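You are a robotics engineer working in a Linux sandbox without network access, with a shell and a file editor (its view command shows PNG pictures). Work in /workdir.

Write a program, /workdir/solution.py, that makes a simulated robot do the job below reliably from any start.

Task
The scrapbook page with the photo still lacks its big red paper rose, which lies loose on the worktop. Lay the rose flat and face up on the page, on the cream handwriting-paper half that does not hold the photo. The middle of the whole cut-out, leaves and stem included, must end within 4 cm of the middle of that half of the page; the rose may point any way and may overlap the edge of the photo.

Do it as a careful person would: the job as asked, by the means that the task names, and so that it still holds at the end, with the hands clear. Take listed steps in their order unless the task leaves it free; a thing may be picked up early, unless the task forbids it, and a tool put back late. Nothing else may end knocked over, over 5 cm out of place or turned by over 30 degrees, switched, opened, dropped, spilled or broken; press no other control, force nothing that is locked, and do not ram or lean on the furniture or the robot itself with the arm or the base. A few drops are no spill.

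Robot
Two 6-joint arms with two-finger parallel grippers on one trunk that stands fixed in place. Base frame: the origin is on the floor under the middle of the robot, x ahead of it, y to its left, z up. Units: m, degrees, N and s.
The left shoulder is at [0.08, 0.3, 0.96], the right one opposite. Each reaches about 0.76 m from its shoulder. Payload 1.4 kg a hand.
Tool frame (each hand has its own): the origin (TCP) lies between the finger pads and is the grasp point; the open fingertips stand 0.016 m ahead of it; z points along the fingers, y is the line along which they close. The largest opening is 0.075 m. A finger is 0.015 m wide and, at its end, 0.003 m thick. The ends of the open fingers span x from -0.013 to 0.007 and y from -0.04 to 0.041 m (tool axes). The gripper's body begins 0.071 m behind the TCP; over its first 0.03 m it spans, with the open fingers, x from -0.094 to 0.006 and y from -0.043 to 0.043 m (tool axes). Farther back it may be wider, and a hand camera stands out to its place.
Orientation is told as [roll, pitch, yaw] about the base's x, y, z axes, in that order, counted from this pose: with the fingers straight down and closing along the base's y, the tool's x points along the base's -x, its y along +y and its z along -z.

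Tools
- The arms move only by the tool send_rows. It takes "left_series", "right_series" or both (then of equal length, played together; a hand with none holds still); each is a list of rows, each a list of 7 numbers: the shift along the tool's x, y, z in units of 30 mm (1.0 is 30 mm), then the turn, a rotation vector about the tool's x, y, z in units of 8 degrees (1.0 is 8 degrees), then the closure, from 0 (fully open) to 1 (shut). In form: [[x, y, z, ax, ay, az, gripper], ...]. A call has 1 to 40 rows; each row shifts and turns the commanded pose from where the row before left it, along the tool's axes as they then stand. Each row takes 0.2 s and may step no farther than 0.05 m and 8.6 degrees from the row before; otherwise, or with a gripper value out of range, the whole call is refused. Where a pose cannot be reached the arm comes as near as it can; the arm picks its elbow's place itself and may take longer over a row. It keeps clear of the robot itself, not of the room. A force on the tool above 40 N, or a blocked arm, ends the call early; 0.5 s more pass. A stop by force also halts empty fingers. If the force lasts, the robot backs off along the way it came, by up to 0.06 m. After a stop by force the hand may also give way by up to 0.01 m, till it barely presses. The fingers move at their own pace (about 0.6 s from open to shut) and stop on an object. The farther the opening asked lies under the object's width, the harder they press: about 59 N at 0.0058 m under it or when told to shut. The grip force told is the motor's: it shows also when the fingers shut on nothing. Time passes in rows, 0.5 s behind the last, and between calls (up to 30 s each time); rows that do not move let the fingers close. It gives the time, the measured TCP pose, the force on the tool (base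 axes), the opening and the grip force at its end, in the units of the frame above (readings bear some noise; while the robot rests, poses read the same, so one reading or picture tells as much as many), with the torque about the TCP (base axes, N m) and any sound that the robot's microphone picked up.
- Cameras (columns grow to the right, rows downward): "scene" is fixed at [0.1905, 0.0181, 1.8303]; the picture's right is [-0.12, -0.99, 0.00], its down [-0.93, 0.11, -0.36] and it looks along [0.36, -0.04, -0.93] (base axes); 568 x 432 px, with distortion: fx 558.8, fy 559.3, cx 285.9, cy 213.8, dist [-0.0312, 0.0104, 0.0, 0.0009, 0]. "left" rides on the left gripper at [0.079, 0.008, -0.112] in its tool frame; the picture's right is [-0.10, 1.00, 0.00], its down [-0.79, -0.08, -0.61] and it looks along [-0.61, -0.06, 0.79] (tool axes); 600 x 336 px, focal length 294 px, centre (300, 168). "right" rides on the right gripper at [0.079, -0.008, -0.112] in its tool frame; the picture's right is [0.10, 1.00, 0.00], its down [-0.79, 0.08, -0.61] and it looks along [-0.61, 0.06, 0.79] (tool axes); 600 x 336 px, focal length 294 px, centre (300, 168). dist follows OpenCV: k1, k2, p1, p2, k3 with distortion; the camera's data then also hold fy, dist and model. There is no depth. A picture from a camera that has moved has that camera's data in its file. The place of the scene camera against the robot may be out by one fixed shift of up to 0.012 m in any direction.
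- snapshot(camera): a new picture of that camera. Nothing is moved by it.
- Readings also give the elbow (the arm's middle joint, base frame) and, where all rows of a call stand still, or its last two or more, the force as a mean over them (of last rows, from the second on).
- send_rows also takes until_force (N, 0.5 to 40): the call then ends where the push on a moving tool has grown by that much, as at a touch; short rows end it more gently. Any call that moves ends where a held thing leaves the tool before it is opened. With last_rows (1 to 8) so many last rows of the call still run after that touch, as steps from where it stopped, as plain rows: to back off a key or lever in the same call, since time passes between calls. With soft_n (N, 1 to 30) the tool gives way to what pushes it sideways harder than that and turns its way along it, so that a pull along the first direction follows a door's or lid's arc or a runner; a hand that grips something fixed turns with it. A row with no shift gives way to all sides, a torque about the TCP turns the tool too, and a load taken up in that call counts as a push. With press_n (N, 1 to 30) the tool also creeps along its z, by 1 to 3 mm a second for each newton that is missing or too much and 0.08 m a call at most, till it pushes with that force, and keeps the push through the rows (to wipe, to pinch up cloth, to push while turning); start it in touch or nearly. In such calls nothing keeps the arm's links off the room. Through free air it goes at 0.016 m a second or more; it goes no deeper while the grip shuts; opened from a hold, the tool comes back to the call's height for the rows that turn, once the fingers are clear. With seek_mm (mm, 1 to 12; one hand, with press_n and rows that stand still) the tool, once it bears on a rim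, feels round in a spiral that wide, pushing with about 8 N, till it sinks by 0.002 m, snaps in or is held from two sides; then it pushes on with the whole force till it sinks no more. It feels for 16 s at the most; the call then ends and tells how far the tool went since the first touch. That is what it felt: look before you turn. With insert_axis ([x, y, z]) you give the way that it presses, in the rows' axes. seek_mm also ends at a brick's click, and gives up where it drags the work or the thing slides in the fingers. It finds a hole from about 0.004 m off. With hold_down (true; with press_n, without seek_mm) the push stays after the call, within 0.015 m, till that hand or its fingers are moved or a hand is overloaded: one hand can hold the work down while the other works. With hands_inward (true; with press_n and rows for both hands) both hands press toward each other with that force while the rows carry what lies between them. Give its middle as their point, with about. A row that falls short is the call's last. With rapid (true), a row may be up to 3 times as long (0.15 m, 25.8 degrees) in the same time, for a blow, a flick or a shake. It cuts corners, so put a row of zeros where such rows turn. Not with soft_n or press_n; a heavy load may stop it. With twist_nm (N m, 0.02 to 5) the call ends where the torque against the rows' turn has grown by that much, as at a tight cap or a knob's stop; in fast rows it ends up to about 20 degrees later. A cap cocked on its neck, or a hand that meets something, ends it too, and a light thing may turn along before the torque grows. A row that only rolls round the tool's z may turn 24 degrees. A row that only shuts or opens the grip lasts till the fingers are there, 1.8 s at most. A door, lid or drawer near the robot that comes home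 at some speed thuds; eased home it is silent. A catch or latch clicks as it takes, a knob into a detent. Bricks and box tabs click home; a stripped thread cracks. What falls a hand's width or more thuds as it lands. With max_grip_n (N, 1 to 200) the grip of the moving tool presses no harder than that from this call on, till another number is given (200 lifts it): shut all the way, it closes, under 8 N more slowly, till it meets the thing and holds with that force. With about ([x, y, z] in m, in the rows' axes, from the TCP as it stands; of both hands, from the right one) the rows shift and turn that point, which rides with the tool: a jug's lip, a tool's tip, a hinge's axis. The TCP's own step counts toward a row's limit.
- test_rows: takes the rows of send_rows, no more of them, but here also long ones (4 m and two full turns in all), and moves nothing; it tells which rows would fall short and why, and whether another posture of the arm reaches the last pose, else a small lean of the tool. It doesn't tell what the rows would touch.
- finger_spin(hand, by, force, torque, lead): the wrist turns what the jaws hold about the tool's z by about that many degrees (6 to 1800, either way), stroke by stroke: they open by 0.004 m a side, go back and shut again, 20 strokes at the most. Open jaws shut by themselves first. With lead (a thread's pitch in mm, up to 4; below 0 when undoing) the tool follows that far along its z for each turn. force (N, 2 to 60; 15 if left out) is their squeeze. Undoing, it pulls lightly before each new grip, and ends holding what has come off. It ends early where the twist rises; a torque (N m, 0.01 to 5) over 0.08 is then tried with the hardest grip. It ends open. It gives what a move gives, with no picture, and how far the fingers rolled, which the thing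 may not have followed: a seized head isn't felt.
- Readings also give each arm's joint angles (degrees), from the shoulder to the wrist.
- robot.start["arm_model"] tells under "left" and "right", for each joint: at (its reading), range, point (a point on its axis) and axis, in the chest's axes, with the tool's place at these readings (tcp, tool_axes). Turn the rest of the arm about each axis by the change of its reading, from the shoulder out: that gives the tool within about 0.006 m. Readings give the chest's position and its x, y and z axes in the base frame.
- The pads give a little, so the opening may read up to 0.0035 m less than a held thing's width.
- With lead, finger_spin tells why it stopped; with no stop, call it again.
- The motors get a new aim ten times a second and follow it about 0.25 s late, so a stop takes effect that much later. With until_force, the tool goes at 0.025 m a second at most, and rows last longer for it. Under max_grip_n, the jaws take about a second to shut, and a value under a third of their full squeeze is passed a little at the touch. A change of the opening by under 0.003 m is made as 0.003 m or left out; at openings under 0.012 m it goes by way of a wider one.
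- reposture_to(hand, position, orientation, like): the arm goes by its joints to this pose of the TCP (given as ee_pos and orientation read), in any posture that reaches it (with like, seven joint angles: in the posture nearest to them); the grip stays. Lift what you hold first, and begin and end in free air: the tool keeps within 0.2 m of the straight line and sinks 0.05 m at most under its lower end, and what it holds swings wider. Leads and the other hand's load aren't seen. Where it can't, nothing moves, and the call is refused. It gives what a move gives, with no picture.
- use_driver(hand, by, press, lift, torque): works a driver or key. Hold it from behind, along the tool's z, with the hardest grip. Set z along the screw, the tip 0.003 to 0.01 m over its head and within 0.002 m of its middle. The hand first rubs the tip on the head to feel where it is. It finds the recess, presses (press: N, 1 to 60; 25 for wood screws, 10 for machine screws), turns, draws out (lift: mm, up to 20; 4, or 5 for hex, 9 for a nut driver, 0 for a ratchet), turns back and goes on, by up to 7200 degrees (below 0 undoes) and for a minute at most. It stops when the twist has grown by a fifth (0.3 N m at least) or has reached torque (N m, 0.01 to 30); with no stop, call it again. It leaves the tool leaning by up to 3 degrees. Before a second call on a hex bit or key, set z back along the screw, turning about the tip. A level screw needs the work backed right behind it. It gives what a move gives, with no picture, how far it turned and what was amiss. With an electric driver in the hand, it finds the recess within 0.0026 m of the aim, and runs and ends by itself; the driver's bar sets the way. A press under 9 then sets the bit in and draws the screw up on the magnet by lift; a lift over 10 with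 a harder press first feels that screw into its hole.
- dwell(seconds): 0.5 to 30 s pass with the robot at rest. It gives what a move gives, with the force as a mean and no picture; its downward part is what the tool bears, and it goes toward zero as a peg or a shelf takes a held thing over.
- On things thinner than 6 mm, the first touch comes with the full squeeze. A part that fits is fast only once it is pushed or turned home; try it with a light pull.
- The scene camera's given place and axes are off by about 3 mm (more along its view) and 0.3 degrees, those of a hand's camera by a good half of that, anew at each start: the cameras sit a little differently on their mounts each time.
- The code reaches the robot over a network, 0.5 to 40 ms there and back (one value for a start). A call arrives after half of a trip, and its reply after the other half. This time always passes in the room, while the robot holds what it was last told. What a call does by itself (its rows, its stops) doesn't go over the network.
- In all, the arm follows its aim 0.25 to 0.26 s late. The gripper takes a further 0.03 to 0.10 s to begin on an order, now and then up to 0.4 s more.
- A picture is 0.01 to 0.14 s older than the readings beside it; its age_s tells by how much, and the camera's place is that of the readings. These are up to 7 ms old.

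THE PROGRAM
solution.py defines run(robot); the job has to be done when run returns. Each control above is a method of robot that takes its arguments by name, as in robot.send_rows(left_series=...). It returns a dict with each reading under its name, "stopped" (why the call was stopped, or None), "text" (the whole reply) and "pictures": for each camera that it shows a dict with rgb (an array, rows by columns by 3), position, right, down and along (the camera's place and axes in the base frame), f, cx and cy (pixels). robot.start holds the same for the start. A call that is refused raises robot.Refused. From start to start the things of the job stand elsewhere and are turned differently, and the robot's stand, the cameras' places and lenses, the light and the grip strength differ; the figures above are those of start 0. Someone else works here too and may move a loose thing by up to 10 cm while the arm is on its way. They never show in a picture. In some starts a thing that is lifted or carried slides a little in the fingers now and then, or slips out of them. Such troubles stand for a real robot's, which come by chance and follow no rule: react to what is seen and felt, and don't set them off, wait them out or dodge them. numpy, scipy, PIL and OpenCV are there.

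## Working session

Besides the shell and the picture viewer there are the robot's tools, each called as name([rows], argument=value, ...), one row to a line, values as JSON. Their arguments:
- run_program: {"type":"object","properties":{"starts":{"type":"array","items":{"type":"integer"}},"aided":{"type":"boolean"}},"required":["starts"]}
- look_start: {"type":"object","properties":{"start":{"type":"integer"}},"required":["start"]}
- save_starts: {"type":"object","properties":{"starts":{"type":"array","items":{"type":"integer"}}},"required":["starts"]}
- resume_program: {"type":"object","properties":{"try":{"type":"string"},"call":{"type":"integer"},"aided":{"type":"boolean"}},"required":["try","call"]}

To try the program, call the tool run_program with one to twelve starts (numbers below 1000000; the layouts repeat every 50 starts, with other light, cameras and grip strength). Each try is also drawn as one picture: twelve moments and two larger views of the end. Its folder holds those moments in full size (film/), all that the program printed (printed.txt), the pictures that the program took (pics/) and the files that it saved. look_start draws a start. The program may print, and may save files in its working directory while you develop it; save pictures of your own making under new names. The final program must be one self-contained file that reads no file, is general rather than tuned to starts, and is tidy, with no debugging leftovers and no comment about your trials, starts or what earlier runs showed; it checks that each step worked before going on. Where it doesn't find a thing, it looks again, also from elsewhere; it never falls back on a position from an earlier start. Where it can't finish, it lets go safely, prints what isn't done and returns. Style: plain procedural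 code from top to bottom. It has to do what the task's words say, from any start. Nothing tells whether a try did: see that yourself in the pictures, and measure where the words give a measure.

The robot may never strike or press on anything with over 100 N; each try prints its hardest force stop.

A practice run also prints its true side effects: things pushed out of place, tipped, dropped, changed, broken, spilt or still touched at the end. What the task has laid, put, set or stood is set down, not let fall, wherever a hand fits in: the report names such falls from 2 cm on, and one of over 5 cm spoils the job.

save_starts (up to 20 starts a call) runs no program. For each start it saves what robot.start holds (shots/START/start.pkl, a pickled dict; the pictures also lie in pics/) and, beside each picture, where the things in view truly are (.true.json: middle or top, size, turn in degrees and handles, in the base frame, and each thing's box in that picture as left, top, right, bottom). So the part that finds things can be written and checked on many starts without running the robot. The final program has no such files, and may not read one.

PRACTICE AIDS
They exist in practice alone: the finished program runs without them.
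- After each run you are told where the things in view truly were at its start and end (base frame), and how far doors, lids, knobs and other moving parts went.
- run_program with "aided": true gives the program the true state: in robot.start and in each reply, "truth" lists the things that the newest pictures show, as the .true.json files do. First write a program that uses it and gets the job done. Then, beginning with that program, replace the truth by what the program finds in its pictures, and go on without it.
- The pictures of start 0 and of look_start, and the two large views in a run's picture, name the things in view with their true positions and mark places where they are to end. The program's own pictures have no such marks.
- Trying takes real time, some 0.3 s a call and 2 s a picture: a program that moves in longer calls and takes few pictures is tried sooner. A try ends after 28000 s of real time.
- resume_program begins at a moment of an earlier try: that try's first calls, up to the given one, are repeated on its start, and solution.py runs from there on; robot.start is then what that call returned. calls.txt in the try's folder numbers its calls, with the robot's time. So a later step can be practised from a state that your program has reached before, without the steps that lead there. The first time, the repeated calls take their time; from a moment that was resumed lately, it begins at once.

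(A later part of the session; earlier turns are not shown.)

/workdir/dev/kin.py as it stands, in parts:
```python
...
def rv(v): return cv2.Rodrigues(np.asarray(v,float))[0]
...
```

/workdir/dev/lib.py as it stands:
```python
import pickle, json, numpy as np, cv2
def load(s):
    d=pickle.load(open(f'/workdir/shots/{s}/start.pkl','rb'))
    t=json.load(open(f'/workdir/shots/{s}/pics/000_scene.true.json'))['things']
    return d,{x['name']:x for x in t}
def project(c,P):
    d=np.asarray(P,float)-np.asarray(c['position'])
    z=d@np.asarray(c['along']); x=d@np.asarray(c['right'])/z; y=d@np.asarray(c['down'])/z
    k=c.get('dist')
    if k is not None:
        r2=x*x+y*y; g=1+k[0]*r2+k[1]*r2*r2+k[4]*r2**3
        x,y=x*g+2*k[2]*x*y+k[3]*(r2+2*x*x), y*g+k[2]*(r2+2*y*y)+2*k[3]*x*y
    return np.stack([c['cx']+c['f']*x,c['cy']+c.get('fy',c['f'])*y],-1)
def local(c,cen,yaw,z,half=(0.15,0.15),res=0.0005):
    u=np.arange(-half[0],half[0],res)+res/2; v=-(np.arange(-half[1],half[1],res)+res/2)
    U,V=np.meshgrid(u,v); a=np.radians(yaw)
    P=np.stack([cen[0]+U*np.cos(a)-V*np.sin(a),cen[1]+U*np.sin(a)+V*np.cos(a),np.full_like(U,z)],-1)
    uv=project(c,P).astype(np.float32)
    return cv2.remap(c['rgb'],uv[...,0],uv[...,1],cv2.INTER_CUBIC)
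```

run_program(starts=[9,24,27], aided=true)

```text
start 9: the program ran to its end; ended at 31 s after 29 calls; force stops 0; side effects: none; picture: runs/006_start9/film.png
truly, at the start (base frame, m): paper rose middle [0.52, -0.291, 0.903], turned 140.0 degrees; scrapbook page middle [0.52, 0.05, 0.9], turned -90.0 degrees; park photo middle [0.472, 0.008, 0.901], turned -90.0 degrees; top right drawer unit drawer middle [0.577, -0.55, 0.779], slid to 0.0 (shut 0.0, open 0.475); foam square middle [0.633, 0.319, 0.901], turned -90.0 degrees; foam square middle [0.633, 0.331, 0.901], turned -90.0 degrees; foam square middle [0.645, 0.281, 0.901], turned -90.0 degrees; foam square middle [0.633, 0.343, 0.901], turned -90.0 degrees; foam square middle [0.645, 0.294, 0.901], turned -90.0 degrees; foam square middle [0.645, 0.306, 0.901], turned -90.0 degrees; foam square middle [0.633, 0.356, 0.901], turned -90.0 degrees; top middle drawer unit drawer middle [0.577, 0.05, 0.779], slid to 0.0 (shut 0.0, open 0.475); foam square middle [0.645, 0.319, 0.901], turned -90.0 degrees; foam square middle [0.645, 0.331, 0.901], turned -90.0 degrees; foam square middle [0.658, 0.257, 0.901], turned -90.0 degrees; foam square middle [0.658, 0.269, 0.901], turned -90.0 degrees
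truly, at the end (base frame, m): paper rose middle [0.599, -0.309, 0.903], turned 140.0 degrees; scrapbook page middle [0.52, 0.05, 0.9], turned -90.0 degrees; park photo middle [0.472, 0.008, 0.901], turned -90.0 degrees; red border strip middle [0.81, -0.45, 0.9], turned -88.0 degrees; cream border strip middle [0.816, -0.502, 0.9], turned -91.0 degrees; foam square middle [0.633, 0.319, 0.901], turned -90.0 degrees; foam square middle [0.633, 0.331, 0.901], turned -90.0 degrees; foam square middle [0.645, 0.281, 0.901], turned -90.0 degrees; foam square middle [0.633, 0.343, 0.901], turned -90.0 degrees; foam square middle [0.645, 0.294, 0.901], turned -90.0 degrees; foam square middle [0.645, 0.306, 0.901], turned -90.0 degrees; foam square middle [0.633, 0.356, 0.901], turned -90.0 degrees; top middle drawer unit drawer middle [0.577, 0.05, 0.779], slid to 0.0 (shut 0.0, open 0.475); foam square middle [0.645, 0.319, 0.901], turned -90.0 degrees; black border strip middle [0.806, -0.554, 0.9], turned -88.0 degrees; foam square middle [0.645, 0.331, 0.901], turned -90.0 degrees
truly, parts that move: top right drawer unit drawer slides from 0 (shut) to 475 (open) mm: 0 at the start, 0 to 0 on the way, 0 at the end; top middle drawer unit drawer slides from 0 (shut) to 475 (open) mm: 0 at the start, 0 to 0 on the way, 0 at the end
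215]
right_orientation: [1.1, -22.6, -4.1]
right_ft_force: [1.6, 1.6, 4.9]
right_mean force: [0.25, 1.1, 3.58]
right_torque: [0.02, 0.07, 0.0]
right_width: 0.0
right_gripper_force: 14.2
right_joint angles: [-2.2, 39.9, 0.0, 64.4, 53.1, 89.7, 1.7]
right_elbow: [0.2491, -0.307, 1.163]
right joints allow a turn about the tool's z of: [120.0, -120.0]
chest position: [-0.0, 0.0, 0.96]
chest axes: [[1.0, 0.0, 0.0001], [0.0, 1.0, -0.0001], [-0.0001, 0.0001, 1.0]]
   truth [([0.599, -0.309, 0.903], 140.0, 0, [0.9, 0.905])]
 cmd [ 0.5474 -0.3227  0.925 ] [  0. -20.  -4.] meas [ 0.5463 -0.3195  0.9274] [0.7, -20.5, -4.1] F [-8.6, 1.9, -2.2] w 0.0 stop None t 22.1 []
   truth [([0.599, -0.309, 0.903], 140.0, 0, [0.9, 0.905])]
 cmd [ 0.5474 -0.3227  0.945 ] [  0. -20.  -4.] meas [ 0.5468 -0.3198  0.949 ] [0.6, -20.5, -4.1] F [-7.8, 1.6, -1.7] w 0.0 stop None t 23.6 []
   truth [([0.599, -0.309, 0.903], 140.0, 0, [0.9, 0.905])]
 cmd [ 0.5474 -0.3227  0.975 ] [  0. -20.  -4.] meas [ 0.5459 -0.3204  0.9777] [0.6, -20.4, -4.2] F [-13.0, 1.1, -6.2] w 0.0 stop None t 25.6 []
   truth [([0.599, -0.309, 0.903], 140.0, 0, [0.9, 0.905])]
clock: 25.6
left_ee_pos: [0.2983, 0.244, 0.8849]
left_orientation: [-0.4, 0.1, 0.0]
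left_ft_force: [-0.2, 0.8, -0.4]
left_torque: [-0.01, -0.01, -0.02]
left_width: 0.0749
left_gripper_force: 0.1
left_joint angles: [11.0, 7.6, 0.0, 118.7, 53.7, 89.6, 11.0]
left_elbow: [0.1141, 0.29, 1.222]
right_ee_pos: [0.5459, -0.3204, 0.9777]
right_orientation: [0.6, -20.4, -4.2]
right_ft_force: [-13.0, 1.1, -6.2]
right_torque: [0.1, -0.06, -0.02]
right_width: 0.0
right_gripper_force: 12.9
right_joint angles: [-2.6, 43.1, 0.0, 45.6, 70.9, 89.9, 1.5]
right_elbow: [0.2602, -0.3092, 1.1529]
right joints allow a turn about the tool's z of: [120.0, -120.0]
chest position: [0.0001, -0.0001, 0.96]
chest axes: [[1.0, 0.0, 0.0], [0.0, 1.0, 0.0], [0.0, 0.0, 1.0]]
   truth [([0.599, -0.309, 0.903], 140.0, 0, [0.9, 0.905])]
 cmd [ 0.5474 -0.3227  0.917 ] [  0. -20.  -4.] meas [ 0.5468 -0.3207  0.9218] [0.6, -19.9, -4.1] F [7.0, 0.3, 6.3] w 0.0 stop None t 27.4 []
   truth [([0.599, -0.309, 0.903], 140.0, 0, [0.9, 0.905])]
 cmd [ 0.5474 -0.3227  0.917 ] [  0. -20.  -4.] meas [ 0.5474 -0.3232  0.924 ] [-0.1, -20.1, -3.9] F [2.2, -1.4, 0.4] w 0.0746 stop None t 30.2 []
 cmd [ 0.5474 -0.3227  0.975 ] [  0. -20.  -4.] meas [ 0.5456 -0.3228  0.9803] [-0.3, -21.0, -3.8] F [-8.8, 0.6, -3.3] w 0.0746 stop None t 31.1 []
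   truth [([0.599, -0.309, 0.903], 140.0, 0, [0.9, 0.905])]

start 24: the program ran to its end; ended at 28 s after 29 calls; force stops 0; side effects: none; picture: runs/006_start24/film.png
truly, at the start (base frame, m): paper rose middle [0.527, -0.261, 0.903], turned 76.0 degrees; scrapbook page middle [0.57, 0.1, 0.9], turned -90.0 degrees; park photo middle [0.522, 0.058, 0.901], turned -90.0 degrees; foam square middle [0.683, 0.369, 0.901], turned -90.0 degrees; foam square middle [0.683, 0.381, 0.901], turned -90.0 degrees; foam square middle [0.683, 0.393, 0.901], turned -90.0 degrees; foam square middle [0.695, 0.331, 0.901], turned -90.0 degrees; top middle drawer unit drawer middle [0.627, 0.1, 0.779], slid to 0.0 (shut 0.0, open 0.475); top right drawer unit drawer middle [0.627, -0.5, 0.779], slid to 0.0 (shut 0.0, open 0.475); foam square middle [0.695, 0.344, 0.901], turned -90.0 degrees; foam square middle [0.683, 0.406, 0.901], turned -90.0 degrees; foam square middle [0.695, 0.356, 0.901], turned -90.0 degrees; foam square middle [0.695, 0.369, 0.901], turned -90.0 degrees; foam square middle [0.695, 0.381, 0.901], turned -90.0 degrees; foam square middle [0.695, 0.393, 0.901], turned -90.0 degrees; foam square middle [0.708, 0.307, 0.901], turned -90.0 degrees
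truly, at the end (base frame, m): paper rose middle [0.543, -0.213, 0.903], turned 111.0 degrees; scrapbook page middle [0.57, 0.1, 0.9], turned -90.0 degrees; park photo middle [0.522, 0.058, 0.901], turned -90.0 degrees; foam square middle [0.683, 0.369, 0.901], turned -90.0 degrees; foam square middle [0.683, 0.381, 0.901], turned -90.0 degrees; foam square middle [0.683, 0.393, 0.901], turned -90.0 degrees; foam square middle [0.695, 0.331, 0.901], turned -90.0 degrees; top middle drawer unit drawer middle [0.627, 0.1, 0.779], slid to 0.0 (shut 0.0, open 0.475); foam square middle [0.695, 0.344, 0.901], turned -90.0 degrees; foam square middle [0.683, 0.406, 0.901], turned -90.0 degrees; foam square middle [0.695, 0.356, 0.901], turned -90.0 degrees; foam square middle [0.695, 0.369, 0.901], turned -90.0 degrees; foam square middle [0.695, 0.381, 0.901], turned -90.0 degrees; foam square middle [0.695, 0.393, 0.901], turned -90.0 degrees; top right drawer unit drawer middle [0.627, -0.5, 0.779], slid to 0.0 (shut 0.0, open 0.475); foam square middle [0.708, 0.307, 0.901], turned -90.0 degrees
truly, parts that move: top middle drawer unit drawer slides from 0 (shut) to 475 (open) mm: 0 at the start, 0 to 0 on the way, 0 at the end; top right drawer unit drawer slides from 0 (shut) to 475 (open) mm: 0 at the start, 0 to 0 on the way, 0 at the end
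t_torque: [-0.08, -0.02, -0.02]
right_width: 0.03
right_gripper_force: 6.7
right_joint angles: [16.1, 18.3, 0.0, 97.2, 48.1, 104.3, 40.0]
right_elbow: [0.1589, -0.272, 1.2109]
right joints allow a turn about the tool's z of: [70.0, -160.0]
chest position: [0.0001, 0.0, 0.9599]
chest axes: [[1.0, 0.0, 0.0001], [0.0, 1.0, 0.0], [-0.0001, 0.0, 1.0]]
   truth [([0.55, -0.217, 0.903], 105.0, 1, [0.898, 0.909])]
 cmd [ 0.4316 -0.2041  0.925 ] [ -0. -20. -26.] meas [ 0.4307 -0.2066  0.9247] [-0.6, -20.5, -25.8] F [-2.2, -0.8, -0.6] w 0.0297 stop None t 18.9 []
   truth [([0.546, -0.217, 0.906], 105.0, 3, [0.896, 0.917])]
 cmd [ 0.4316 -0.2041  0.945 ] [ -0. -20. -26.] meas [ 0.43   -0.2057  0.9367] [-0.5, -19.7, -25.8] F [-0.6, -0.2, 0.3] w 0.0 stop stopped in row 4 (right hand): the held thing left the tool; the commanded pose is now the measured one t 21.3 []
   truth [([0.546, -0.216, 0.903], 105.0, 0, [0.9, 0.905])]
 cmd [ 0.4316 -0.2041  0.975 ] [ -0. -20. -26.] meas [ 0.4295 -0.2053  0.9621] [-0.9, -19.3, -25.6] F [-2.1, -2.1, -2.2] w 0.0 stop None t 23.2 []
   truth [([0.546, -0.216, 0.903], 105.0, 0, [0.9, 0.905])]
clock: 23.2
left_ee_pos: [0.3062, 0.2976, 0.8853]
left_orientation: [-0.3, -0.2, -0.7]
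left_ft_force: [0.1, 0.1, 0.3]
left_torque: [-0.03, -0.05, 0.01]
left_width: 0.075
left_gripper_force: 0.1
left_joint angles: [0.4, 7.8, 0.0, 118.2, 53.7, 89.7, -0.3]
left_elbow: [0.116, 0.2998, 1.222]
right_ee_pos: [0.4295, -0.2053, 0.9621]
right_orientation: [-0.9, -19.3, -25.6]
right_ft_force: [-2.1, -2.1, -2.2]
right_torque: [0.01, 0.0, 0.07]
right_width: 0.0
right_gripper_force: 18.7
right_joint angles: [16.0, 18.3, 0.0, 86.7, 61.0, 103.4, 40.1]
right_elbow: [0.1589, -0.272, 1.2109]
right joints allow a turn about the tool's z of: [70.0, -160.0]
chest position: [0.0002, 0.0, 0.9599]
chest axes: [[1.0, 0.0, 0.0], [0.0, 1.0, 0.0], [0.0, 0.0, 1.0]]
   truth [([0.546, -0.216, 0.903], 105.0, 0, [0.9, 0.905])]
 cmd [ 0.4316 -0.2041  0.917 ] [ -0. -20. -26.] meas [ 0.4299 -0.2052  0.9185] [0.0, -20.3, -26.0] F [3.0, 1.3, 5.8] w 0.0 stop None t 25.0 []
   truth [([0.545, -0.215, 0.918], 105.0, 9, [0.89, 0.945])]
 cmd [ 0.4316 -0.2041  0.917 ] [ -0. -20. -26.] meas [ 0.4306 -0.203   0.9202] [0.7, -20.3, -26.0] F [1.2, 0.6, 1.0] w 0.0672 stop None t 27.3 []
 cmd [ 0.4316 -0.2041  0.975 ] [ -0. -20. -26.] meas [ 0.427  -0.2044  0.9603] [-0.8, -18.8, -25.5] F [-5.4, -2.1, -4.1] w 0.0672 stop None t 28.3 []
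   truth [([0.543, -0.213, 0.903], 111.0, 0, [0.9, 0.905])]

start 27: the program ran to its end; ended at 26 s after 29 calls; force stops 0; side effects: none; picture: runs/006_start27/film.png
truly, at the start (base frame, m): paper rose middle [0.522, -0.312, 0.903], turned -105.0 degrees; scrapbook page middle [0.57, 0.05, 0.9], turned -90.0 degrees; park photo middle [0.522, 0.008, 0.901], turned -90.0 degrees; foam square middle [0.683, 0.319, 0.901], turned -90.0 degrees; foam square middle [0.683, 0.331, 0.901], turned -90.0 degrees; foam square middle [0.683, 0.343, 0.901], turned -90.0 degrees; foam square middle [0.683, 0.356, 0.901], turned -90.0 degrees; foam square middle [0.695, 0.306, 0.901], turned -90.0 degrees; foam square middle [0.695, 0.294, 0.901], turned -90.0 degrees; foam square middle [0.695, 0.319, 0.901], turned -90.0 degrees; foam square middle [0.695, 0.281, 0.901], turned -90.0 degrees; foam square middle [0.695, 0.331, 0.901], turned -90.0 degrees; foam square middle [0.695, 0.343, 0.901], turned -90.0 degrees; foam square middle [0.695, 0.356, 0.901], turned -90.0 degrees; foam square middle [0.708, 0.306, 0.901], turned -90.0 degrees; foam square middle [0.708, 0.294, 0.901], turned -90.0 degrees
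truly, at the end (base frame, m): paper rose middle [0.52, -0.312, 0.903], turned -105.0 degrees; scrapbook page middle [0.57, 0.05, 0.9], turned -90.0 degrees; park photo middle [0.522, 0.008, 0.901], turned -90.0 degrees; foam square middle [0.683, 0.319, 0.901], turned -90.0 degrees; foam square middle [0.683, 0.331, 0.901], turned -90.0 degrees; foam square middle [0.683, 0.343, 0.901], turned -90.0 degrees; foam square middle [0.683, 0.356, 0.901], turned -90.0 degrees; foam square middle [0.695, 0.306, 0.901], turned -90.0 degrees; foam square middle [0.695, 0.294, 0.901], turned -90.0 degrees; foam square middle [0.695, 0.319, 0.901], turned -90.0 degrees; foam square middle [0.695, 0.281, 0.901], turned -90.0 degrees; foam square middle [0.695, 0.331, 0.901], turned -90.0 degrees; foam square middle [0.695, 0.343, 0.901], turned -90.0 degrees; foam square middle [0.695, 0.356, 0.901], turned -90.0 degrees; foam square middle [0.708, 0.306, 0.901], turned -90.0 degrees; foam square middle [0.708, 0.294, 0.901], turned -90.0 degrees
truly, parts that move: top right drawer unit drawer slides from 0 (shut) to 475 (open) mm: 0 at the start, 0 to 0 on the way, 0 at the end; top middle drawer unit drawer slides from 0 (shut) to 475 (open) mm: 0 at the start, 0 to 0 on the way, 0 at the end
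3, -7.2]
right_ft_force: [-0.4, -0.2, 3.7]
right_mean force: [0.1, -0.07, 4.47]
right_torque: [0.08, 0.06, -0.01]
right_width: 0.0066
right_gripper_force: 26.1
right_joint angles: [8.2, 12.0, 0.0, 106.1, 41.1, 94.8, 14.4]
right_elbow: [0.134, -0.289, 1.2179]
right joints allow a turn about the tool's z of: [100.0, -140.0]
chest position: [-0.0001, 0.0001, 0.9599]
chest axes: [[1.0, 0.0, 0.0001], [0.0, 1.0, 0.0], [-0.0001, 0.0, 1.0]]
   truth [([0.522, -0.312, 0.903], -105.0, 0, [0.9, 0.905])]
 cmd [ 0.4176 -0.2517  0.925 ] [  0. -20.  -7.] meas [ 0.4166 -0.2512  0.9227] [0.3, -19.7, -7.0] F [-3.0, -0.9, -1.5] w 0.0066 stop None t 18.3 []
   truth [([0.517, -0.312, 0.908], -105.0, 1, [0.903, 0.913])]
 cmd [ 0.4176 -0.2517  0.945 ] [  0. -20.  -7.] meas [ 0.4166 -0.2514  0.9393] [0.1, -19.1, -7.0] F [-1.3, -0.4, -2.9] w 0.0066 stop None t 19.9 []
   truth [([0.517, -0.312, 0.923], -105.0, 2, [0.916, 0.931])]
 cmd [ 0.4176 -0.2517  0.975 ] [  0. -20.  -7.] meas [ 0.4175 -0.2515  0.9675] [0.1, -18.9, -7.0] F [0.4, 0.1, -2.5] w 0.0066 stop None t 21.9 []
   truth [([0.518, -0.312, 0.951], -105.0, 2, [0.943, 0.959])]
clock: 21.9
left_ee_pos: [0.3064, 0.3022, 0.8849]
left_orientation: [0.2, -0.3, 0.0]
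left_ft_force: [-0.1, 0.2, -0.4]
left_torque: [0.0, 0.01, -0.03]
left_width: 0.075
left_gripper_force: 0.1
left_joint angles: [-0.3, 7.9, 0.0, 118.3, 53.5, 90.2, -0.3]
left_elbow: [0.1159, 0.2999, 1.2219]
right_ee_pos: [0.4175, -0.2515, 0.9675]
right_orientation: [0.1, -18.9, -7.0]
right_ft_force: [0.4, 0.1, -2.5]
right_torque: [0.04, -0.07, 0.02]
right_width: 0.0066
right_gripper_force: 25.6
right_joint angles: [8.2, 11.7, 0.0, 94.2, 55.8, 94.8, 14.4]
right_elbow: [0.133, -0.289, 1.2191]
right joints allow a turn about the tool's z of: [100.0, -140.0]
chest position: [-0.0, 0.0001, 0.9599]
chest axes: [[1.0, 0.0, 0.0], [0.0, 1.0, 0.0], [0.0, 0.0, 1.0]]
   truth [([0.518, -0.312, 0.951], -105.0, 2, [0.943, 0.959])]
 cmd [ 0.4176 -0.2517  0.917 ] [  0. -20.  -7.] meas [ 0.4192 -0.2512  0.921 ] [0.4, -20.3, -7.1] F [1.0, 0.2, 1.8] w 0.0066 stop None t 23.7 []
   truth [([0.52, -0.312, 0.908], -105.0, 0, [0.904, 0.911])]
 cmd [ 0.4176 -0.2517  0.917 ] [  0. -20.  -7.] meas [ 0.4189 -0.251   0.9196] [0.4, -20.4, -7.1] F [0.9, -0.3, 1.8] w 0.0376 stop None t 25.4 []
 cmd [ 0.4176 -0.2517  0.975 ] [  0. -20.  -7.] meas [ 0.4165 -0.2514  0.9688] [0.1, -19.4, -7.0] F [-0.9, -0.6, -2.5] w 0.0376 stop None t 26.4 []
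   truth [([0.52, -0.312, 0.903], -105.0, 0, [0.9, 0.905])]
```

```bash
cd /workdir/runs; for s in 9 24 27; do echo == $s; grep -E "cmd|truth|right_grip" 006_start$s/printed.txt | head -24 | cut -c1-190; done; cat > /workdir/dev/mont.py <<'E'
import cv2,glob,numpy as np,sys
def mont(files,cols=3,sc=1.0,out='/workdir/dev/v.png'):
    im=[]
    for x in files:
        i=cv2.imread(x)
        i=cv2.resize(i,(int(600*sc),int(336*sc)),interpolation=cv2.INTER_CUBIC) if i.shape[0]==336 else cv2.copyMakeBorder(cv2.resize(i,(int(442*sc),int(336*sc)),interpolation=cv2.INTER_AREA),0,0,0,int(600*sc)-int(442*sc),0)
        cv2.putText(i,x.split('/')[-3][-8:]+' '+x.split('/')[-1][:-4],(3,14),0,0.45,(0,255,0),1); im.append(i)
    while len(im)%cols: im.append(im[0]*0)
    cv2.imwrite(out,np.vstack([np.hstack(im[i:i+cols]) for i in range(0,len(im),cols)]))
if __name__=='__main__': mont(sys.argv[3:],int(sys.argv[1]),float(sys.argv[2]))
E
python3 /workdir/dev/mont.py 3 1 $(for s in 9 24 27; do ls 006_start$s/pics/*right.png | sed -n '4p;6p;7p'; done) $(ls 006_start27/pics/*right.png | sed -n '9p;10p') $(ls 006_start27/pics/*scene.png | tail -1)
```

```text
== 9
 cmd [ 0.2842 -0.5661  0.9848] [ 0.5 -0.1 -0.3] meas [ 0.284  -0.565   0.9791] [1.0, 0.4, -0.4] F [-2.9, 1.3, -3.0] w 0.0749 stop None t 1.3 []
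 cmd [ 0.4964 -0.3107  0.975 ] [  0. -20.  -4.] meas [ 0.4921 -0.3087  0.9766] [0.3, -19.8, -3.6] F [-6.9, -0.3, -2.0] w 0.0749 stop None t 4.3 []
   truth [([0.52, -0.291, 0.903], 140.0, 0, [0.9, 0.905])]
 cmd [ 0.4964 -0.3107  0.945 ] [  0. -20.  -4.] meas [ 0.4968 -0.3089  0.9511] [0.3, -20.6, -3.7] F [1.1, -0.2, 1.1] w 0.0749 stop None t 5.2 []
   truth [([0.571, -0.303, 0.903], 140.0, 0, [0.9, 0.905])]
 cmd [ 0.5474 -0.3227  0.935 ] [  0. -20.  -4.] meas [ 0.5454 -0.3189  0.9386] [0.1, -20.5, -4.0] F [-11.7, 0.7, -2.7] w 0.0749 stop None t 6.6 []
 cmd [ 0.5474 -0.3227  0.927 ] [  0. -20.  -4.] meas [ 0.5472 -0.3199  0.9347] [0.1, -20.9, -4.0] F [0.1, 1.4, 2.0] w 0.0749 stop None t 7.7 []
   truth [([0.599, -0.309, 0.903], 140.0, 0, [0.9, 0.905])]
 cmd [ 0.5474 -0.3227  0.923 ] [  0. -20.  -4.] meas [ 0.5459 -0.3205  0.9292] [0.1, -20.5, -4.0] F [1.0, 0.1, 1.0] w 0.0749 stop None t 8.9 []
 cmd [ 0.5474 -0.3227  0.919 ] [  0. -20.  -4.] meas [ 0.547  -0.3214  0.9271] [0.1, -20.7, -4.0] F [0.3, 1.2, 1.3] w 0.0749 stop None t 10.0 []
 cmd [ 0.5474 -0.3227  0.915 ] [  0. -20.  -4.] meas [ 0.5482 -0.3213  0.9218] [0.1, -20.7, -4.0] F [0.4, -0.6, 1.3] w 0.0749 stop None t 11.1 []
   truth [([0.599, -0.309, 0.903], 140.0, 0, [0.9, 0.905])]
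 cmd [ 0.5474 -0.3227  0.911 ] [  0. -20.  -4.] meas [ 0.5485 -0.3212  0.9205] [0.0, -20.9, -4.0] F [3.9, 1.0, 5.0] w 0.0749 stop None t 12.3 []
 cmd [ 0.5474 -0.3227  0.907 ] [  0. -20.  -4.] meas [ 0.5485 -0.3212  0.9202] [0.0, -21.0, -4.0] F [6.2, 0.7, 6.2] w 0.0749 stop None t 13.4 []
   truth [([0.599, -0.309, 0.903], 140.0, 0, [0.9, 0.905])]
 cmd [ 0.5474 -0.3227  0.907 ] [  0. -20.  -4.] meas [ 0.553  -0.3168  0.9215] [1.1, -22.6, -4.1] F [1.6, 1.6, 4.9] w 0.0 stop None t 20.7 []
right_gripper_force: 14.2
   truth [([0.599, -0.309, 0.903], 140.0, 0, [0.9, 0.905])]
 cmd [ 0.5474 -0.3227  0.925 ] [  0. -20.  -4.] meas [ 0.5463 -0.3195  0.9274] [0.7, -20.5, -4.1] F [-8.6, 1.9, -2.2] w 0.0 stop None t 22.1 []
   truth [([0.599, -0.309, 0.903], 140.0, 0, [0.9, 0.905])]
 cmd [ 0.5474 -0.3227  0.945 ] [  0. -20.  -4.] meas [ 0.5468 -0.3198  0.949 ] [0.6, -20.5, -4.1] F [-7.8, 1.6, -1.7] w 0.0 stop None t 23.6 []
   truth [([0.599, -0.309, 0.903], 140.0, 0, [0.9, 0.905])]
 cmd [ 0.5474 -0.3227  0.975 ] [  0. -20.  -4.] meas [ 0.5459 -0.3204  0.9777] [0.6, -20.4, -4.2] F [-13.0, 1.1, -6.2] w 0.0 stop None t 25.6 []
   truth [([0.599, -0.309, 0.903], 140.0, 0, [0.9, 0.905])]
== 24
 cmd [ 0.3068 -0.3002  0.9845] [ 0.4 -0.3  0.1] meas [ 0.307  -0.3012  0.9806] [0.4, 0.5, -0.1] F [-1.2, -0.6, -2.6] w 0.075 stop None t 1.4 []
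 cmd [ 0.4316 -0.2041  0.975 ] [ -0. -20. -26.] meas [ 0.4271 -0.2043  0.9775] [0.1, -19.7, -25.9] F [-7.3, -3.5, -4.1] w 0.068 stop None t 3.2 []
   truth [([0.527, -0.261, 0.903], 76.0, 0, [0.9, 0.905])]
 cmd [ 0.4316 -0.2041  0.945 ] [ -0. -20. -26.] meas [ 0.4313 -0.2028  0.95  ] [0.6, -20.1, -26.1] F [1.3, -0.3, 3.8] w 0.068 stop None t 4.1 []
   truth [([0.527, -0.261, 0.903], 76.0, 0, [0.9, 0.905])]
 cmd [ 0.4316 -0.2041  0.935 ] [ -0. -20. -26.] meas [ 0.4304 -0.2032  0.9393] [0.6, -20.1, -26.2] F [0.1, 0.8, 2.3] w 0.068 stop None t 5.2 []
 cmd [ 0.4316 -0.2041  0.927 ] [ -0. -20. -26.] meas [ 0.4317 -0.2026  0.9327] [0.6, -20.0, -26.1] F [0.3, -0.4, 0.9] w 0.068 stop None t 6.4 []
   truth [([0.527, -0.261, 0.903], 76.0, 0, [0.9, 0.905])]
 cmd [ 0.4316 -0.2041  0.923 ] [ -0. -20. -26.] meas [ 0.4325 -0.2024  0.9282] [0.6, -20.1, -26.1] F [0.0, 0.0, 1.6] w 0.068 stop None t 7.5 []
 cmd [ 0.4316 -0.2041  0.919 ] [ -0. -20. -26.] meas [ 0.4323 -0.2024  0.9244] [0.6, -20.1, -26.1] F [-0.5, -0.9, 0.4] w 0.068 stop None t 8.6 []
 cmd [ 0.4316 -0.2041  0.915 ] [ -0. -20. -26.] meas [ 0.432  -0.2024  0.9202] [0.6, -20.1, -26.1] F [-0.5, -0.7, 2.3] w 0.068 stop None t 9.7 []
   truth [([0.527, -0.261, 0.903], 76.0, 0, [0.9, 0.905])]
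 cmd [ 0.4316 -0.2041  0.911 ] [ -0. -20. -26.] meas [ 0.4325 -0.2023  0.9188] [0.6, -20.2, -26.2] F [2.2, 0.3, 4.7] w 0.068 stop None t 10.9 []
 cmd [ 0.4316 -0.2041  0.907 ] [ -0. -20. -26.] meas [ 0.4326 -0.2027  0.9186] [0.7, -20.2, -26.2] F [4.1, 1.2, 8.0] w 0.068 stop None t 12.0 []
   truth [([0.527, -0.261, 0.903], 76.0, 0, [0.9, 0.905])]
 cmd [ 0.4316 -0.2041  0.907 ] [ -0. -20. -26.] meas [ 0.4346 -0.2064  0.9178] [0.0, -21.7, -26.1] F [-4.8, -0.9, 3.4] w 0.03 stop None t 17.5 []
right_gripper_force: 6.7
   truth [([0.55, -0.217, 0.903], 105.0, 1, [0.898, 0.909])]
 cmd [ 0.4316 -0.2041  0.925 ] [ -0. -20. -26.] meas [ 0.4307 -0.2066  0.9247] [-0.6, -20.5, -25.8] F [-2.2, -0.8, -0.6] w 0.0297 stop None t 18.9 []
   truth [([0.546, -0.217, 0.906], 105.0, 3, [0.896, 0.917])]
 cmd [ 0.4316 -0.2041  0.945 ] [ -0. -20. -26.] meas [ 0.43   -0.2057  0.9367] [-0.5, -19.7, -25.8] F [-0.6, -0.2, 0.3] w 0.0 stop stopped in row 4 (right hand): the held thing left the tool
   truth [([0.546, -0.216, 0.903], 105.0, 0, [0.9, 0.905])]
 cmd [ 0.4316 -0.2041  0.975 ] [ -0. -20. -26.] meas [ 0.4295 -0.2053  0.9621] [-0.9, -19.3, -25.6] F [-2.1, -2.1, -2.2] w 0.0 stop None t 23.2 []
   truth [([0.546, -0.216, 0.903], 105.0, 0, [0.9, 0.905])]
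== 27
 cmd [ 0.3059 -0.3001  0.9841] [-0.3  0.   0.4] meas [ 0.3051 -0.3002  0.9816] [-0.3, 0.7, 0.4] F [1.6, -0.3, -2.1] w 0.075 stop None t 1.4 []
 cmd [ 0.4176 -0.2517  0.975 ] [  0. -20.  -7.] meas [ 0.415  -0.2531  0.975 ] [0.1, -19.8, -6.9] F [-6.4, -1.4, -2.8] w 0.0381 stop None t 2.9 []
   truth [([0.522, -0.312, 0.903], -105.0, 0, [0.9, 0.905])]
 cmd [ 0.4176 -0.2517  0.945 ] [  0. -20.  -7.] meas [ 0.4191 -0.2519  0.9502] [0.3, -20.5, -7.0] F [-0.9, -0.5, 1.9] w 0.0381 stop None t 3.9 []
   truth [([0.522, -0.312, 0.903], -105.0, 0, [0.9, 0.905])]
 cmd [ 0.4176 -0.2517  0.935 ] [  0. -20.  -7.] meas [ 0.419  -0.2519  0.94  ] [0.3, -20.4, -7.0] F [0.1, -0.8, 0.7] w 0.0381 stop None t 5.0 []
 cmd [ 0.4176 -0.2517  0.927 ] [  0. -20.  -7.] meas [ 0.4186 -0.2525  0.9309] [0.3, -20.4, -7.1] F [0.4, 0.9, 1.4] w 0.0381 stop None t 6.2 []
   truth [([0.522, -0.312, 0.903], -105.0, 0, [0.9, 0.905])]
 cmd [ 0.4176 -0.2517  0.923 ] [  0. -20.  -7.] meas [ 0.4191 -0.2521  0.9267] [0.3, -20.4, -7.0] F [0.0, -0.6, 1.2] w 0.0381 stop None t 7.4 []
 cmd [ 0.4176 -0.2517  0.919 ] [  0. -20.  -7.] meas [ 0.4183 -0.2522  0.9226] [0.3, -20.3, -7.0] F [-0.9, -0.5, 0.3] w 0.0381 stop None t 8.5 []
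 cmd [ 0.4176 -0.2517  0.915 ] [  0. -20.  -7.] meas [ 0.4189 -0.2517  0.9198] [0.3, -20.4, -7.0] F [0.1, -0.2, 1.9] w 0.0381 stop None t 9.7 []
   truth [([0.522, -0.312, 0.903], -105.0, 0, [0.9, 0.905])]
 cmd [ 0.4176 -0.2517  0.911 ] [  0. -20.  -7.] meas [ 0.4189 -0.252   0.9156] [0.3, -20.4, -7.0] F [0.6, -2.0, 1.5] w 0.0381 stop None t 10.8 []
 cmd [ 0.4176 -0.2517  0.907 ] [  0. -20.  -7.] meas [ 0.4189 -0.2521  0.9154] [0.3, -20.4, -7.0] F [1.7, -1.3, 7.0] w 0.0379 stop None t 12.0 []
   truth [([0.522, -0.312, 0.903], -105.0, 0, [0.9, 0.905])]
 cmd [ 0.4176 -0.2517  0.907 ] [  0. -20.  -7.] meas [ 0.4213 -0.2507  0.9152] [0.7, -21.3, -7.2] F [-0.4, -0.2, 3.7] w 0.0066 stop None t 16.9 []
right_gripper_force: 26.1
   truth [([0.522, -0.312, 0.903], -105.0, 0, [0.9, 0.905])]
 cmd [ 0.4176 -0.2517  0.925 ] [  0. -20.  -7.] meas [ 0.4166 -0.2512  0.9227] [0.3, -19.7, -7.0] F [-3.0, -0.9, -1.5] w 0.0066 stop None t 18.3 []
   truth [([0.517, -0.312, 0.908], -105.0, 1, [0.903, 0.913])]
 cmd [ 0.4176 -0.2517  0.945 ] [  0. -20.  -7.] meas [ 0.4166 -0.2514  0.9393] [0.1, -19.1, -7.0] F [-1.3, -0.4, -2.9] w 0.0066 stop None t 19.9 []
   truth [([0.517, -0.312, 0.923], -105.0, 2, [0.916, 0.931])]
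 cmd [ 0.4176 -0.2517  0.975 ] [  0. -20.  -7.] meas [ 0.4175 -0.2515  0.9675] [0.1, -18.9, -7.0] F [0.4, 0.1, -2.5] w 0.0066 stop None t 21.9 []
   truth [([0.518, -0.312, 0.951], -105.0, 2, [0.943, 0.959])]
```

View /workdir/dev/v.png

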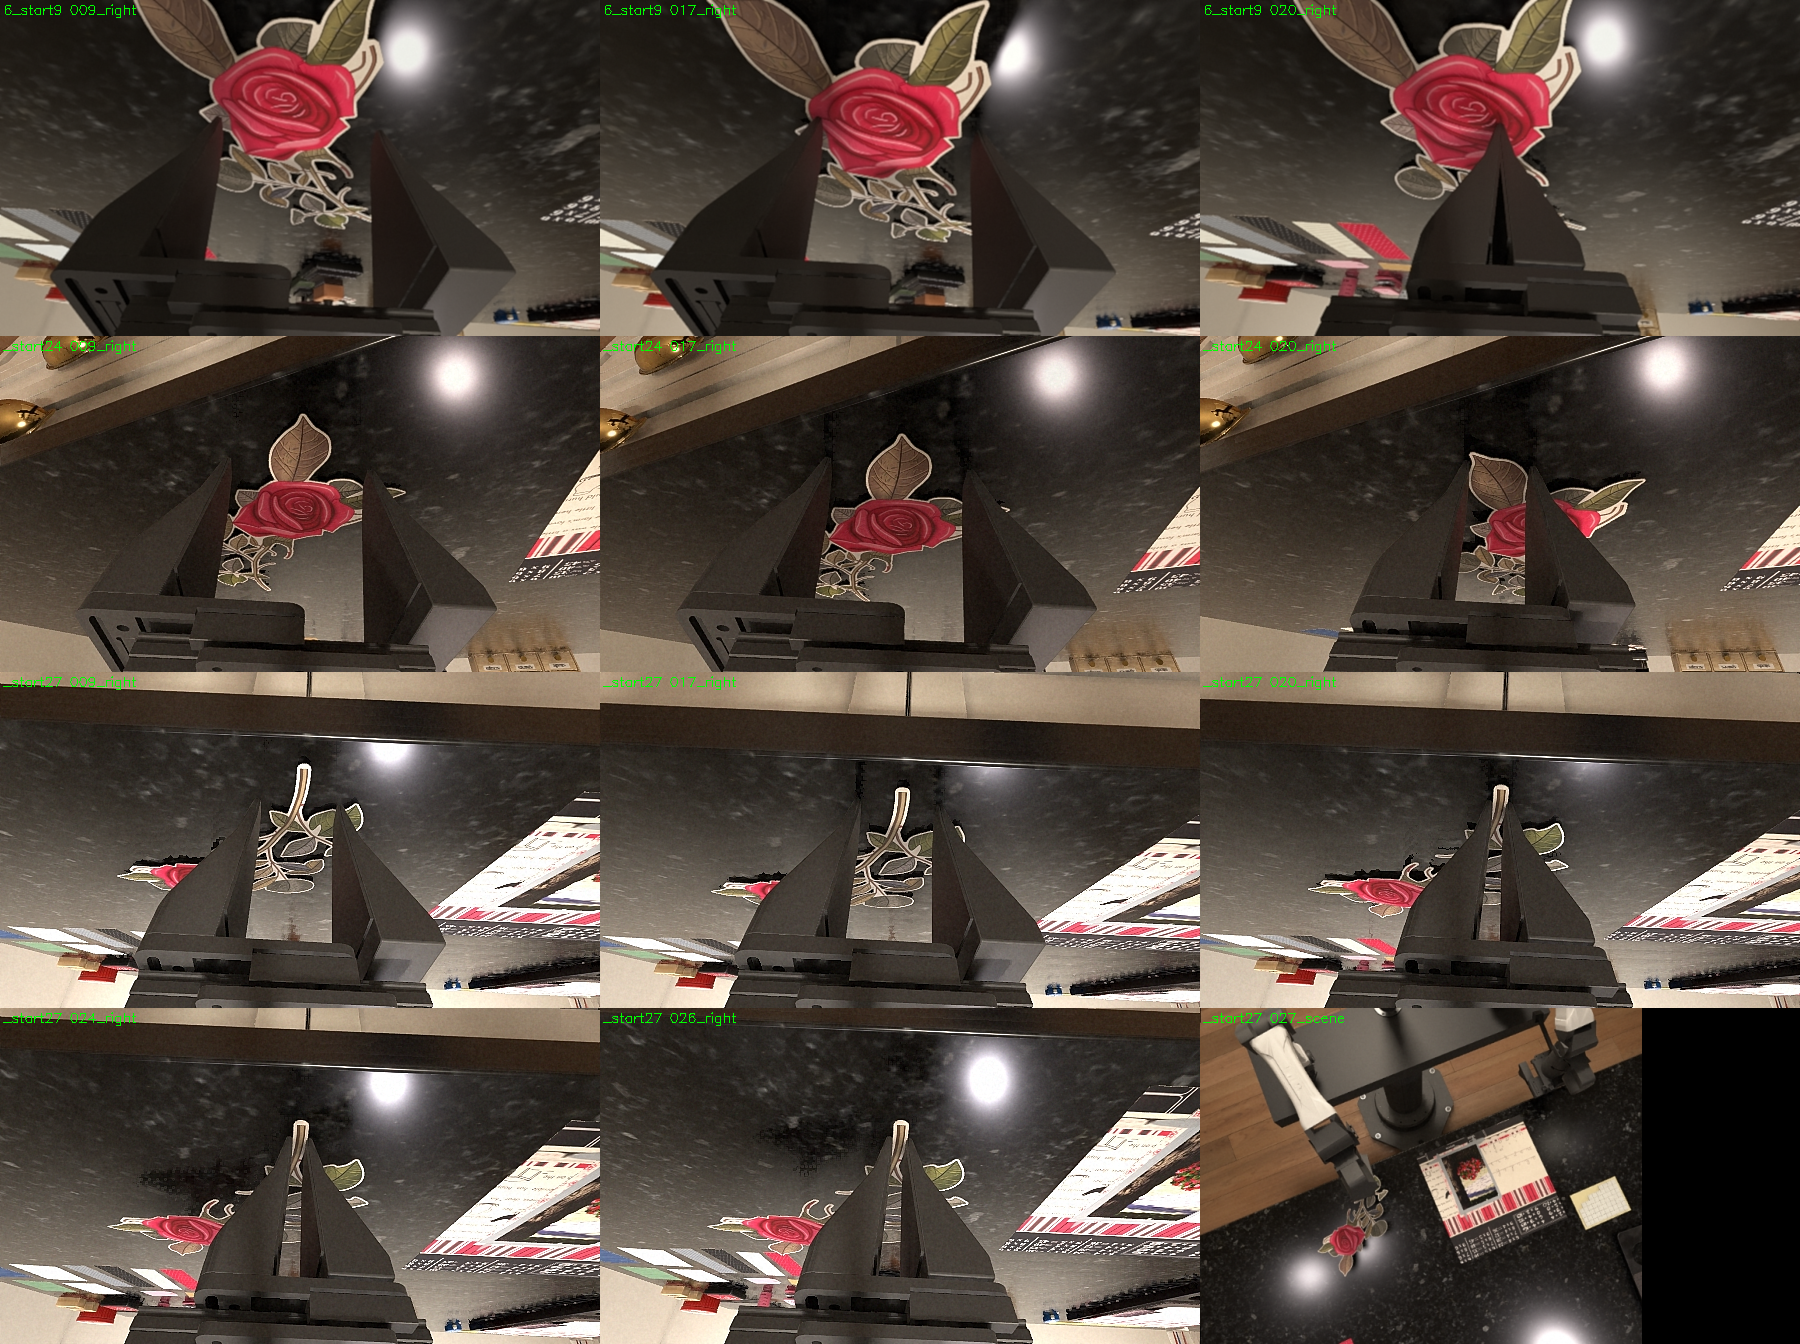

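```bash
cd /workdir/dev; cat > al.py <<'E'
from lib import *; from kin import *
import glob
from scipy import ndimage as ndi
AVG=cv2.imread('/workdir/dev/rose_avg.png')[:,:,::-1].astype(np.float32)
def px2uv(x,y): return np.stack([(x-280)*0.0004,-(y-382.5)*0.0004],-1)
def loadpic(f):
    c=json.load(open(f[:-4]+'.json')); c['rgb']=cv2.imread(f)[:,:,::-1].copy(); return c
def camT(c):
    u,_,v=np.linalg.svd(np.array([c['right'],c['down'],c['along']]).T); return u@v,np.array(c['position'])
def rosemask():
    g=AVG.max(2); m=g>85; lab,n=ndi.label(m); m=lab==lab[260,340]
    holes=ndi.binary_fill_holes(m)&~m; lab,n=ndi.label(holes)
    for i in range(1,n+1):
        if g[lab==i].min()>50: m|=lab==i
    return m
M=rosemask()
def fingers(c,w,hand='right'):
    m=np.ones((336,600),np.uint8)
    mid=300; a=w/0.075*79
    for s,top in ((-1,112),(1,124)):
        cv2.fillPoly(m,[np.int32([[mid+s*(a-8),top],[mid+s*(a+8),top],[mid+s*(a*2.1+70),270],[mid+s*(a*2.1+70),336],[mid+s*(a-10),336]])],0)
    m[250:]=0
    return m
def align(c,cen,yaw,w,T=AVG,init=None):
    Rc,pc=camT(c); a=np.radians(yaw); Rr=rv([0,0,a]); tr=np.array([cen[0],cen[1],0.9045])
    ok=cv2.GaussianBlur(fingers(c,w).astype(np.float32),(0,0),1.5)
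    yy,xx=np.nonzero(ndi.binary_dilation(M,iterations=12)[::4,::4]); yy*=4;xx*=4
    P=np.c_[px2uv(xx,yy),np.zeros(len(xx))]@Rr.T+tr
    piv=pc+Rc@np.array([0,-0.02,0.14])
    def proj(x,P):
        R=rv(x[:3]); Q=(P-(piv+R@(pc-piv)+x[3:6]))@(R@Rc)
        return np.c_[300+c['f']*Q[:,0]/Q[:,2],168+c['f']*Q[:,1]/Q[:,2]]-0.5
    def feat(im): return np.stack([im[...,1],(im[...,0]-im[...,1])],-1)
    I=feat(c['rgb'].astype(np.float32)); best=None
    def res(x,Ib,t,wt):
        uv=proj(x,P); s=np.stack([ndi.map_coordinates(Ib[...,k],uv[:,::-1].T,order=1,mode='nearest') for k in (0,1)],-1)
        out=[]
        for k in (0,1):
            A=np.c_[s[:,k],np.ones(len(P)),P[:,:2]-tr[:2]]*wt[:,None]
            out.append(A@np.linalg.lstsq(A,t[:,k]*wt,rcond=None)[0]-t[:,k]*wt)
        return np.concatenate([out[0]*2,out[1]])/np.sqrt((wt**2).sum())
    def wts(x):
        uv=proj(x,P); return ndi.map_coordinates(ok,uv[:,::-1].T,order=1,mode='constant')**4
    for x in ([np.r_[Rc[:,0]*p,0,0,0] for p in (-.07,0,.07)] if init is None else [init]):
        for sg in (6,3,1.5,0.7):
            Ib=cv2.GaussianBlur(I,(0,0),sg,sigmaY=sg*0.7); t=cv2.GaussianBlur(feat(T),(0,0),sg*1.8)[yy,xx]; wt=wts(x)
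            r=least_squares(lambda x:np.r_[res(x,Ib,t,wt),x[:3]*5*sg,x[3:]*40*sg],x,diff_step=None,x_scale=[.02]*3+[.004]*3,max_nfev=25); x=r.x
        if best is None or r.cost<best[0]: best=(r.cost,x)
    x=best[1]
    Y,X=np.mgrid[:750,:600]; G=np.c_[px2uv(X.ravel(),Y.ravel()),np.zeros(X.size)]@Rr.T+tr
    uv=proj(x,G).reshape(750,600,2).astype(np.float32)
    rect=cv2.remap(c['rgb'],uv[...,0],uv[...,1],cv2.INTER_CUBIC); valid=cv2.remap(ok,uv[...,0],uv[...,1],cv2.INTER_LINEAR)
    Jm=np.stack([np.gradient(uv,axis=0),np.gradient(uv,axis=1)],-1); sv=np.linalg.svd(Jm[::10,::10],compute_uv=False)[...,1]
    return x,best[0],rect,valid,cv2.resize(sv,(600,750))
if __name__=='__main__':
    jobs=[('004_start16/pics/003_right',(0.504,-0.274),34,0.075),('004_start16/pics/005_right',(0.504,-0.274),34,0.075),('004_start16/pics/008_right',(0.504,-0.274),34,0.075),('004_start16/pics/010_right',(0.504,-0.274),34,0.075),('005_start16/pics/005_right',(0.504,-0.274),34,0.075)]
    for s,cen,yaw,w,idx in ((9,(0.52,-0.291),140,0.075,[1]),(9,(0.599,-0.309),140,0.075,[3,4]),(24,(0.527,-0.261),76,0.068,[1,2,3]),(27,(0.522,-0.312),-105,0.038,[1,2,3])):
        f=sorted(glob.glob(f'../runs/006_start{s}/pics/*right.png'))
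        jobs+=[(f[i][8:-4],cen,yaw,w) for i in idx]
    out=[]
    for f,cen,yaw,w in jobs:
        x,cost,rect,valid,sv=align(loadpic('../runs/'+f+'.png'),cen,yaw,w)
        print(f,np.round(np.degrees(x[:3]),1),np.round(x[3:]*1000,1),round(cost)); out.append((rect,valid,sv,cost))
    pickle.dump(out,open('rects.pkl','wb'))
    t=[cv2.resize(o[0][:,:,::-1],(240,300),interpolation=cv2.INTER_AREA) for o in out]
    cv2.imwrite('v.png',np.vstack([np.hstack(t[:7]),np.hstack(t[7:14])]))
E
time python3 al.py
```

```text
004_start16/pics/003_right [-0.4 -0.5 -2. ] [-1.1  0.5  3. ] 800
004_start16/pics/005_right [-0.1 -0.3 -2.1] [ 6.9 21.   2.6] 961
004_start16/pics/008_right [ 4.  -6.3 13.9] [-47.2 -33.2  15.3] 4162
004_start16/pics/010_right [-0.4 -4.6  3.4] [-33.5  -4.3   8.6] 4216Traceback (most recent call last):
  File "/workdir/dev/al.py", line 62, in <module>
    x,cost,rect,valid,sv=align(loadpic('../runs/'+f+'.png'),cen,yaw,w)
                               ~~~~~~~^^^^^^^^^^^^^^^^^^^^^
  File "/workdir/dev/al.py", line 7, in loadpic
    c=json.load(open(f[:-4]+'.json')); c['rgb']=cv2.imread(f)[:,:,::-1].copy(); return c
                ~~~~^^^^^^^^^^^^^^^^
FileNotFoundError: [Errno 2] No such file or directory: '../runs/005_start16/pics/005_right.json'

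real	0m24.879s
user	0m48.562s
sys	0m0.194s
```

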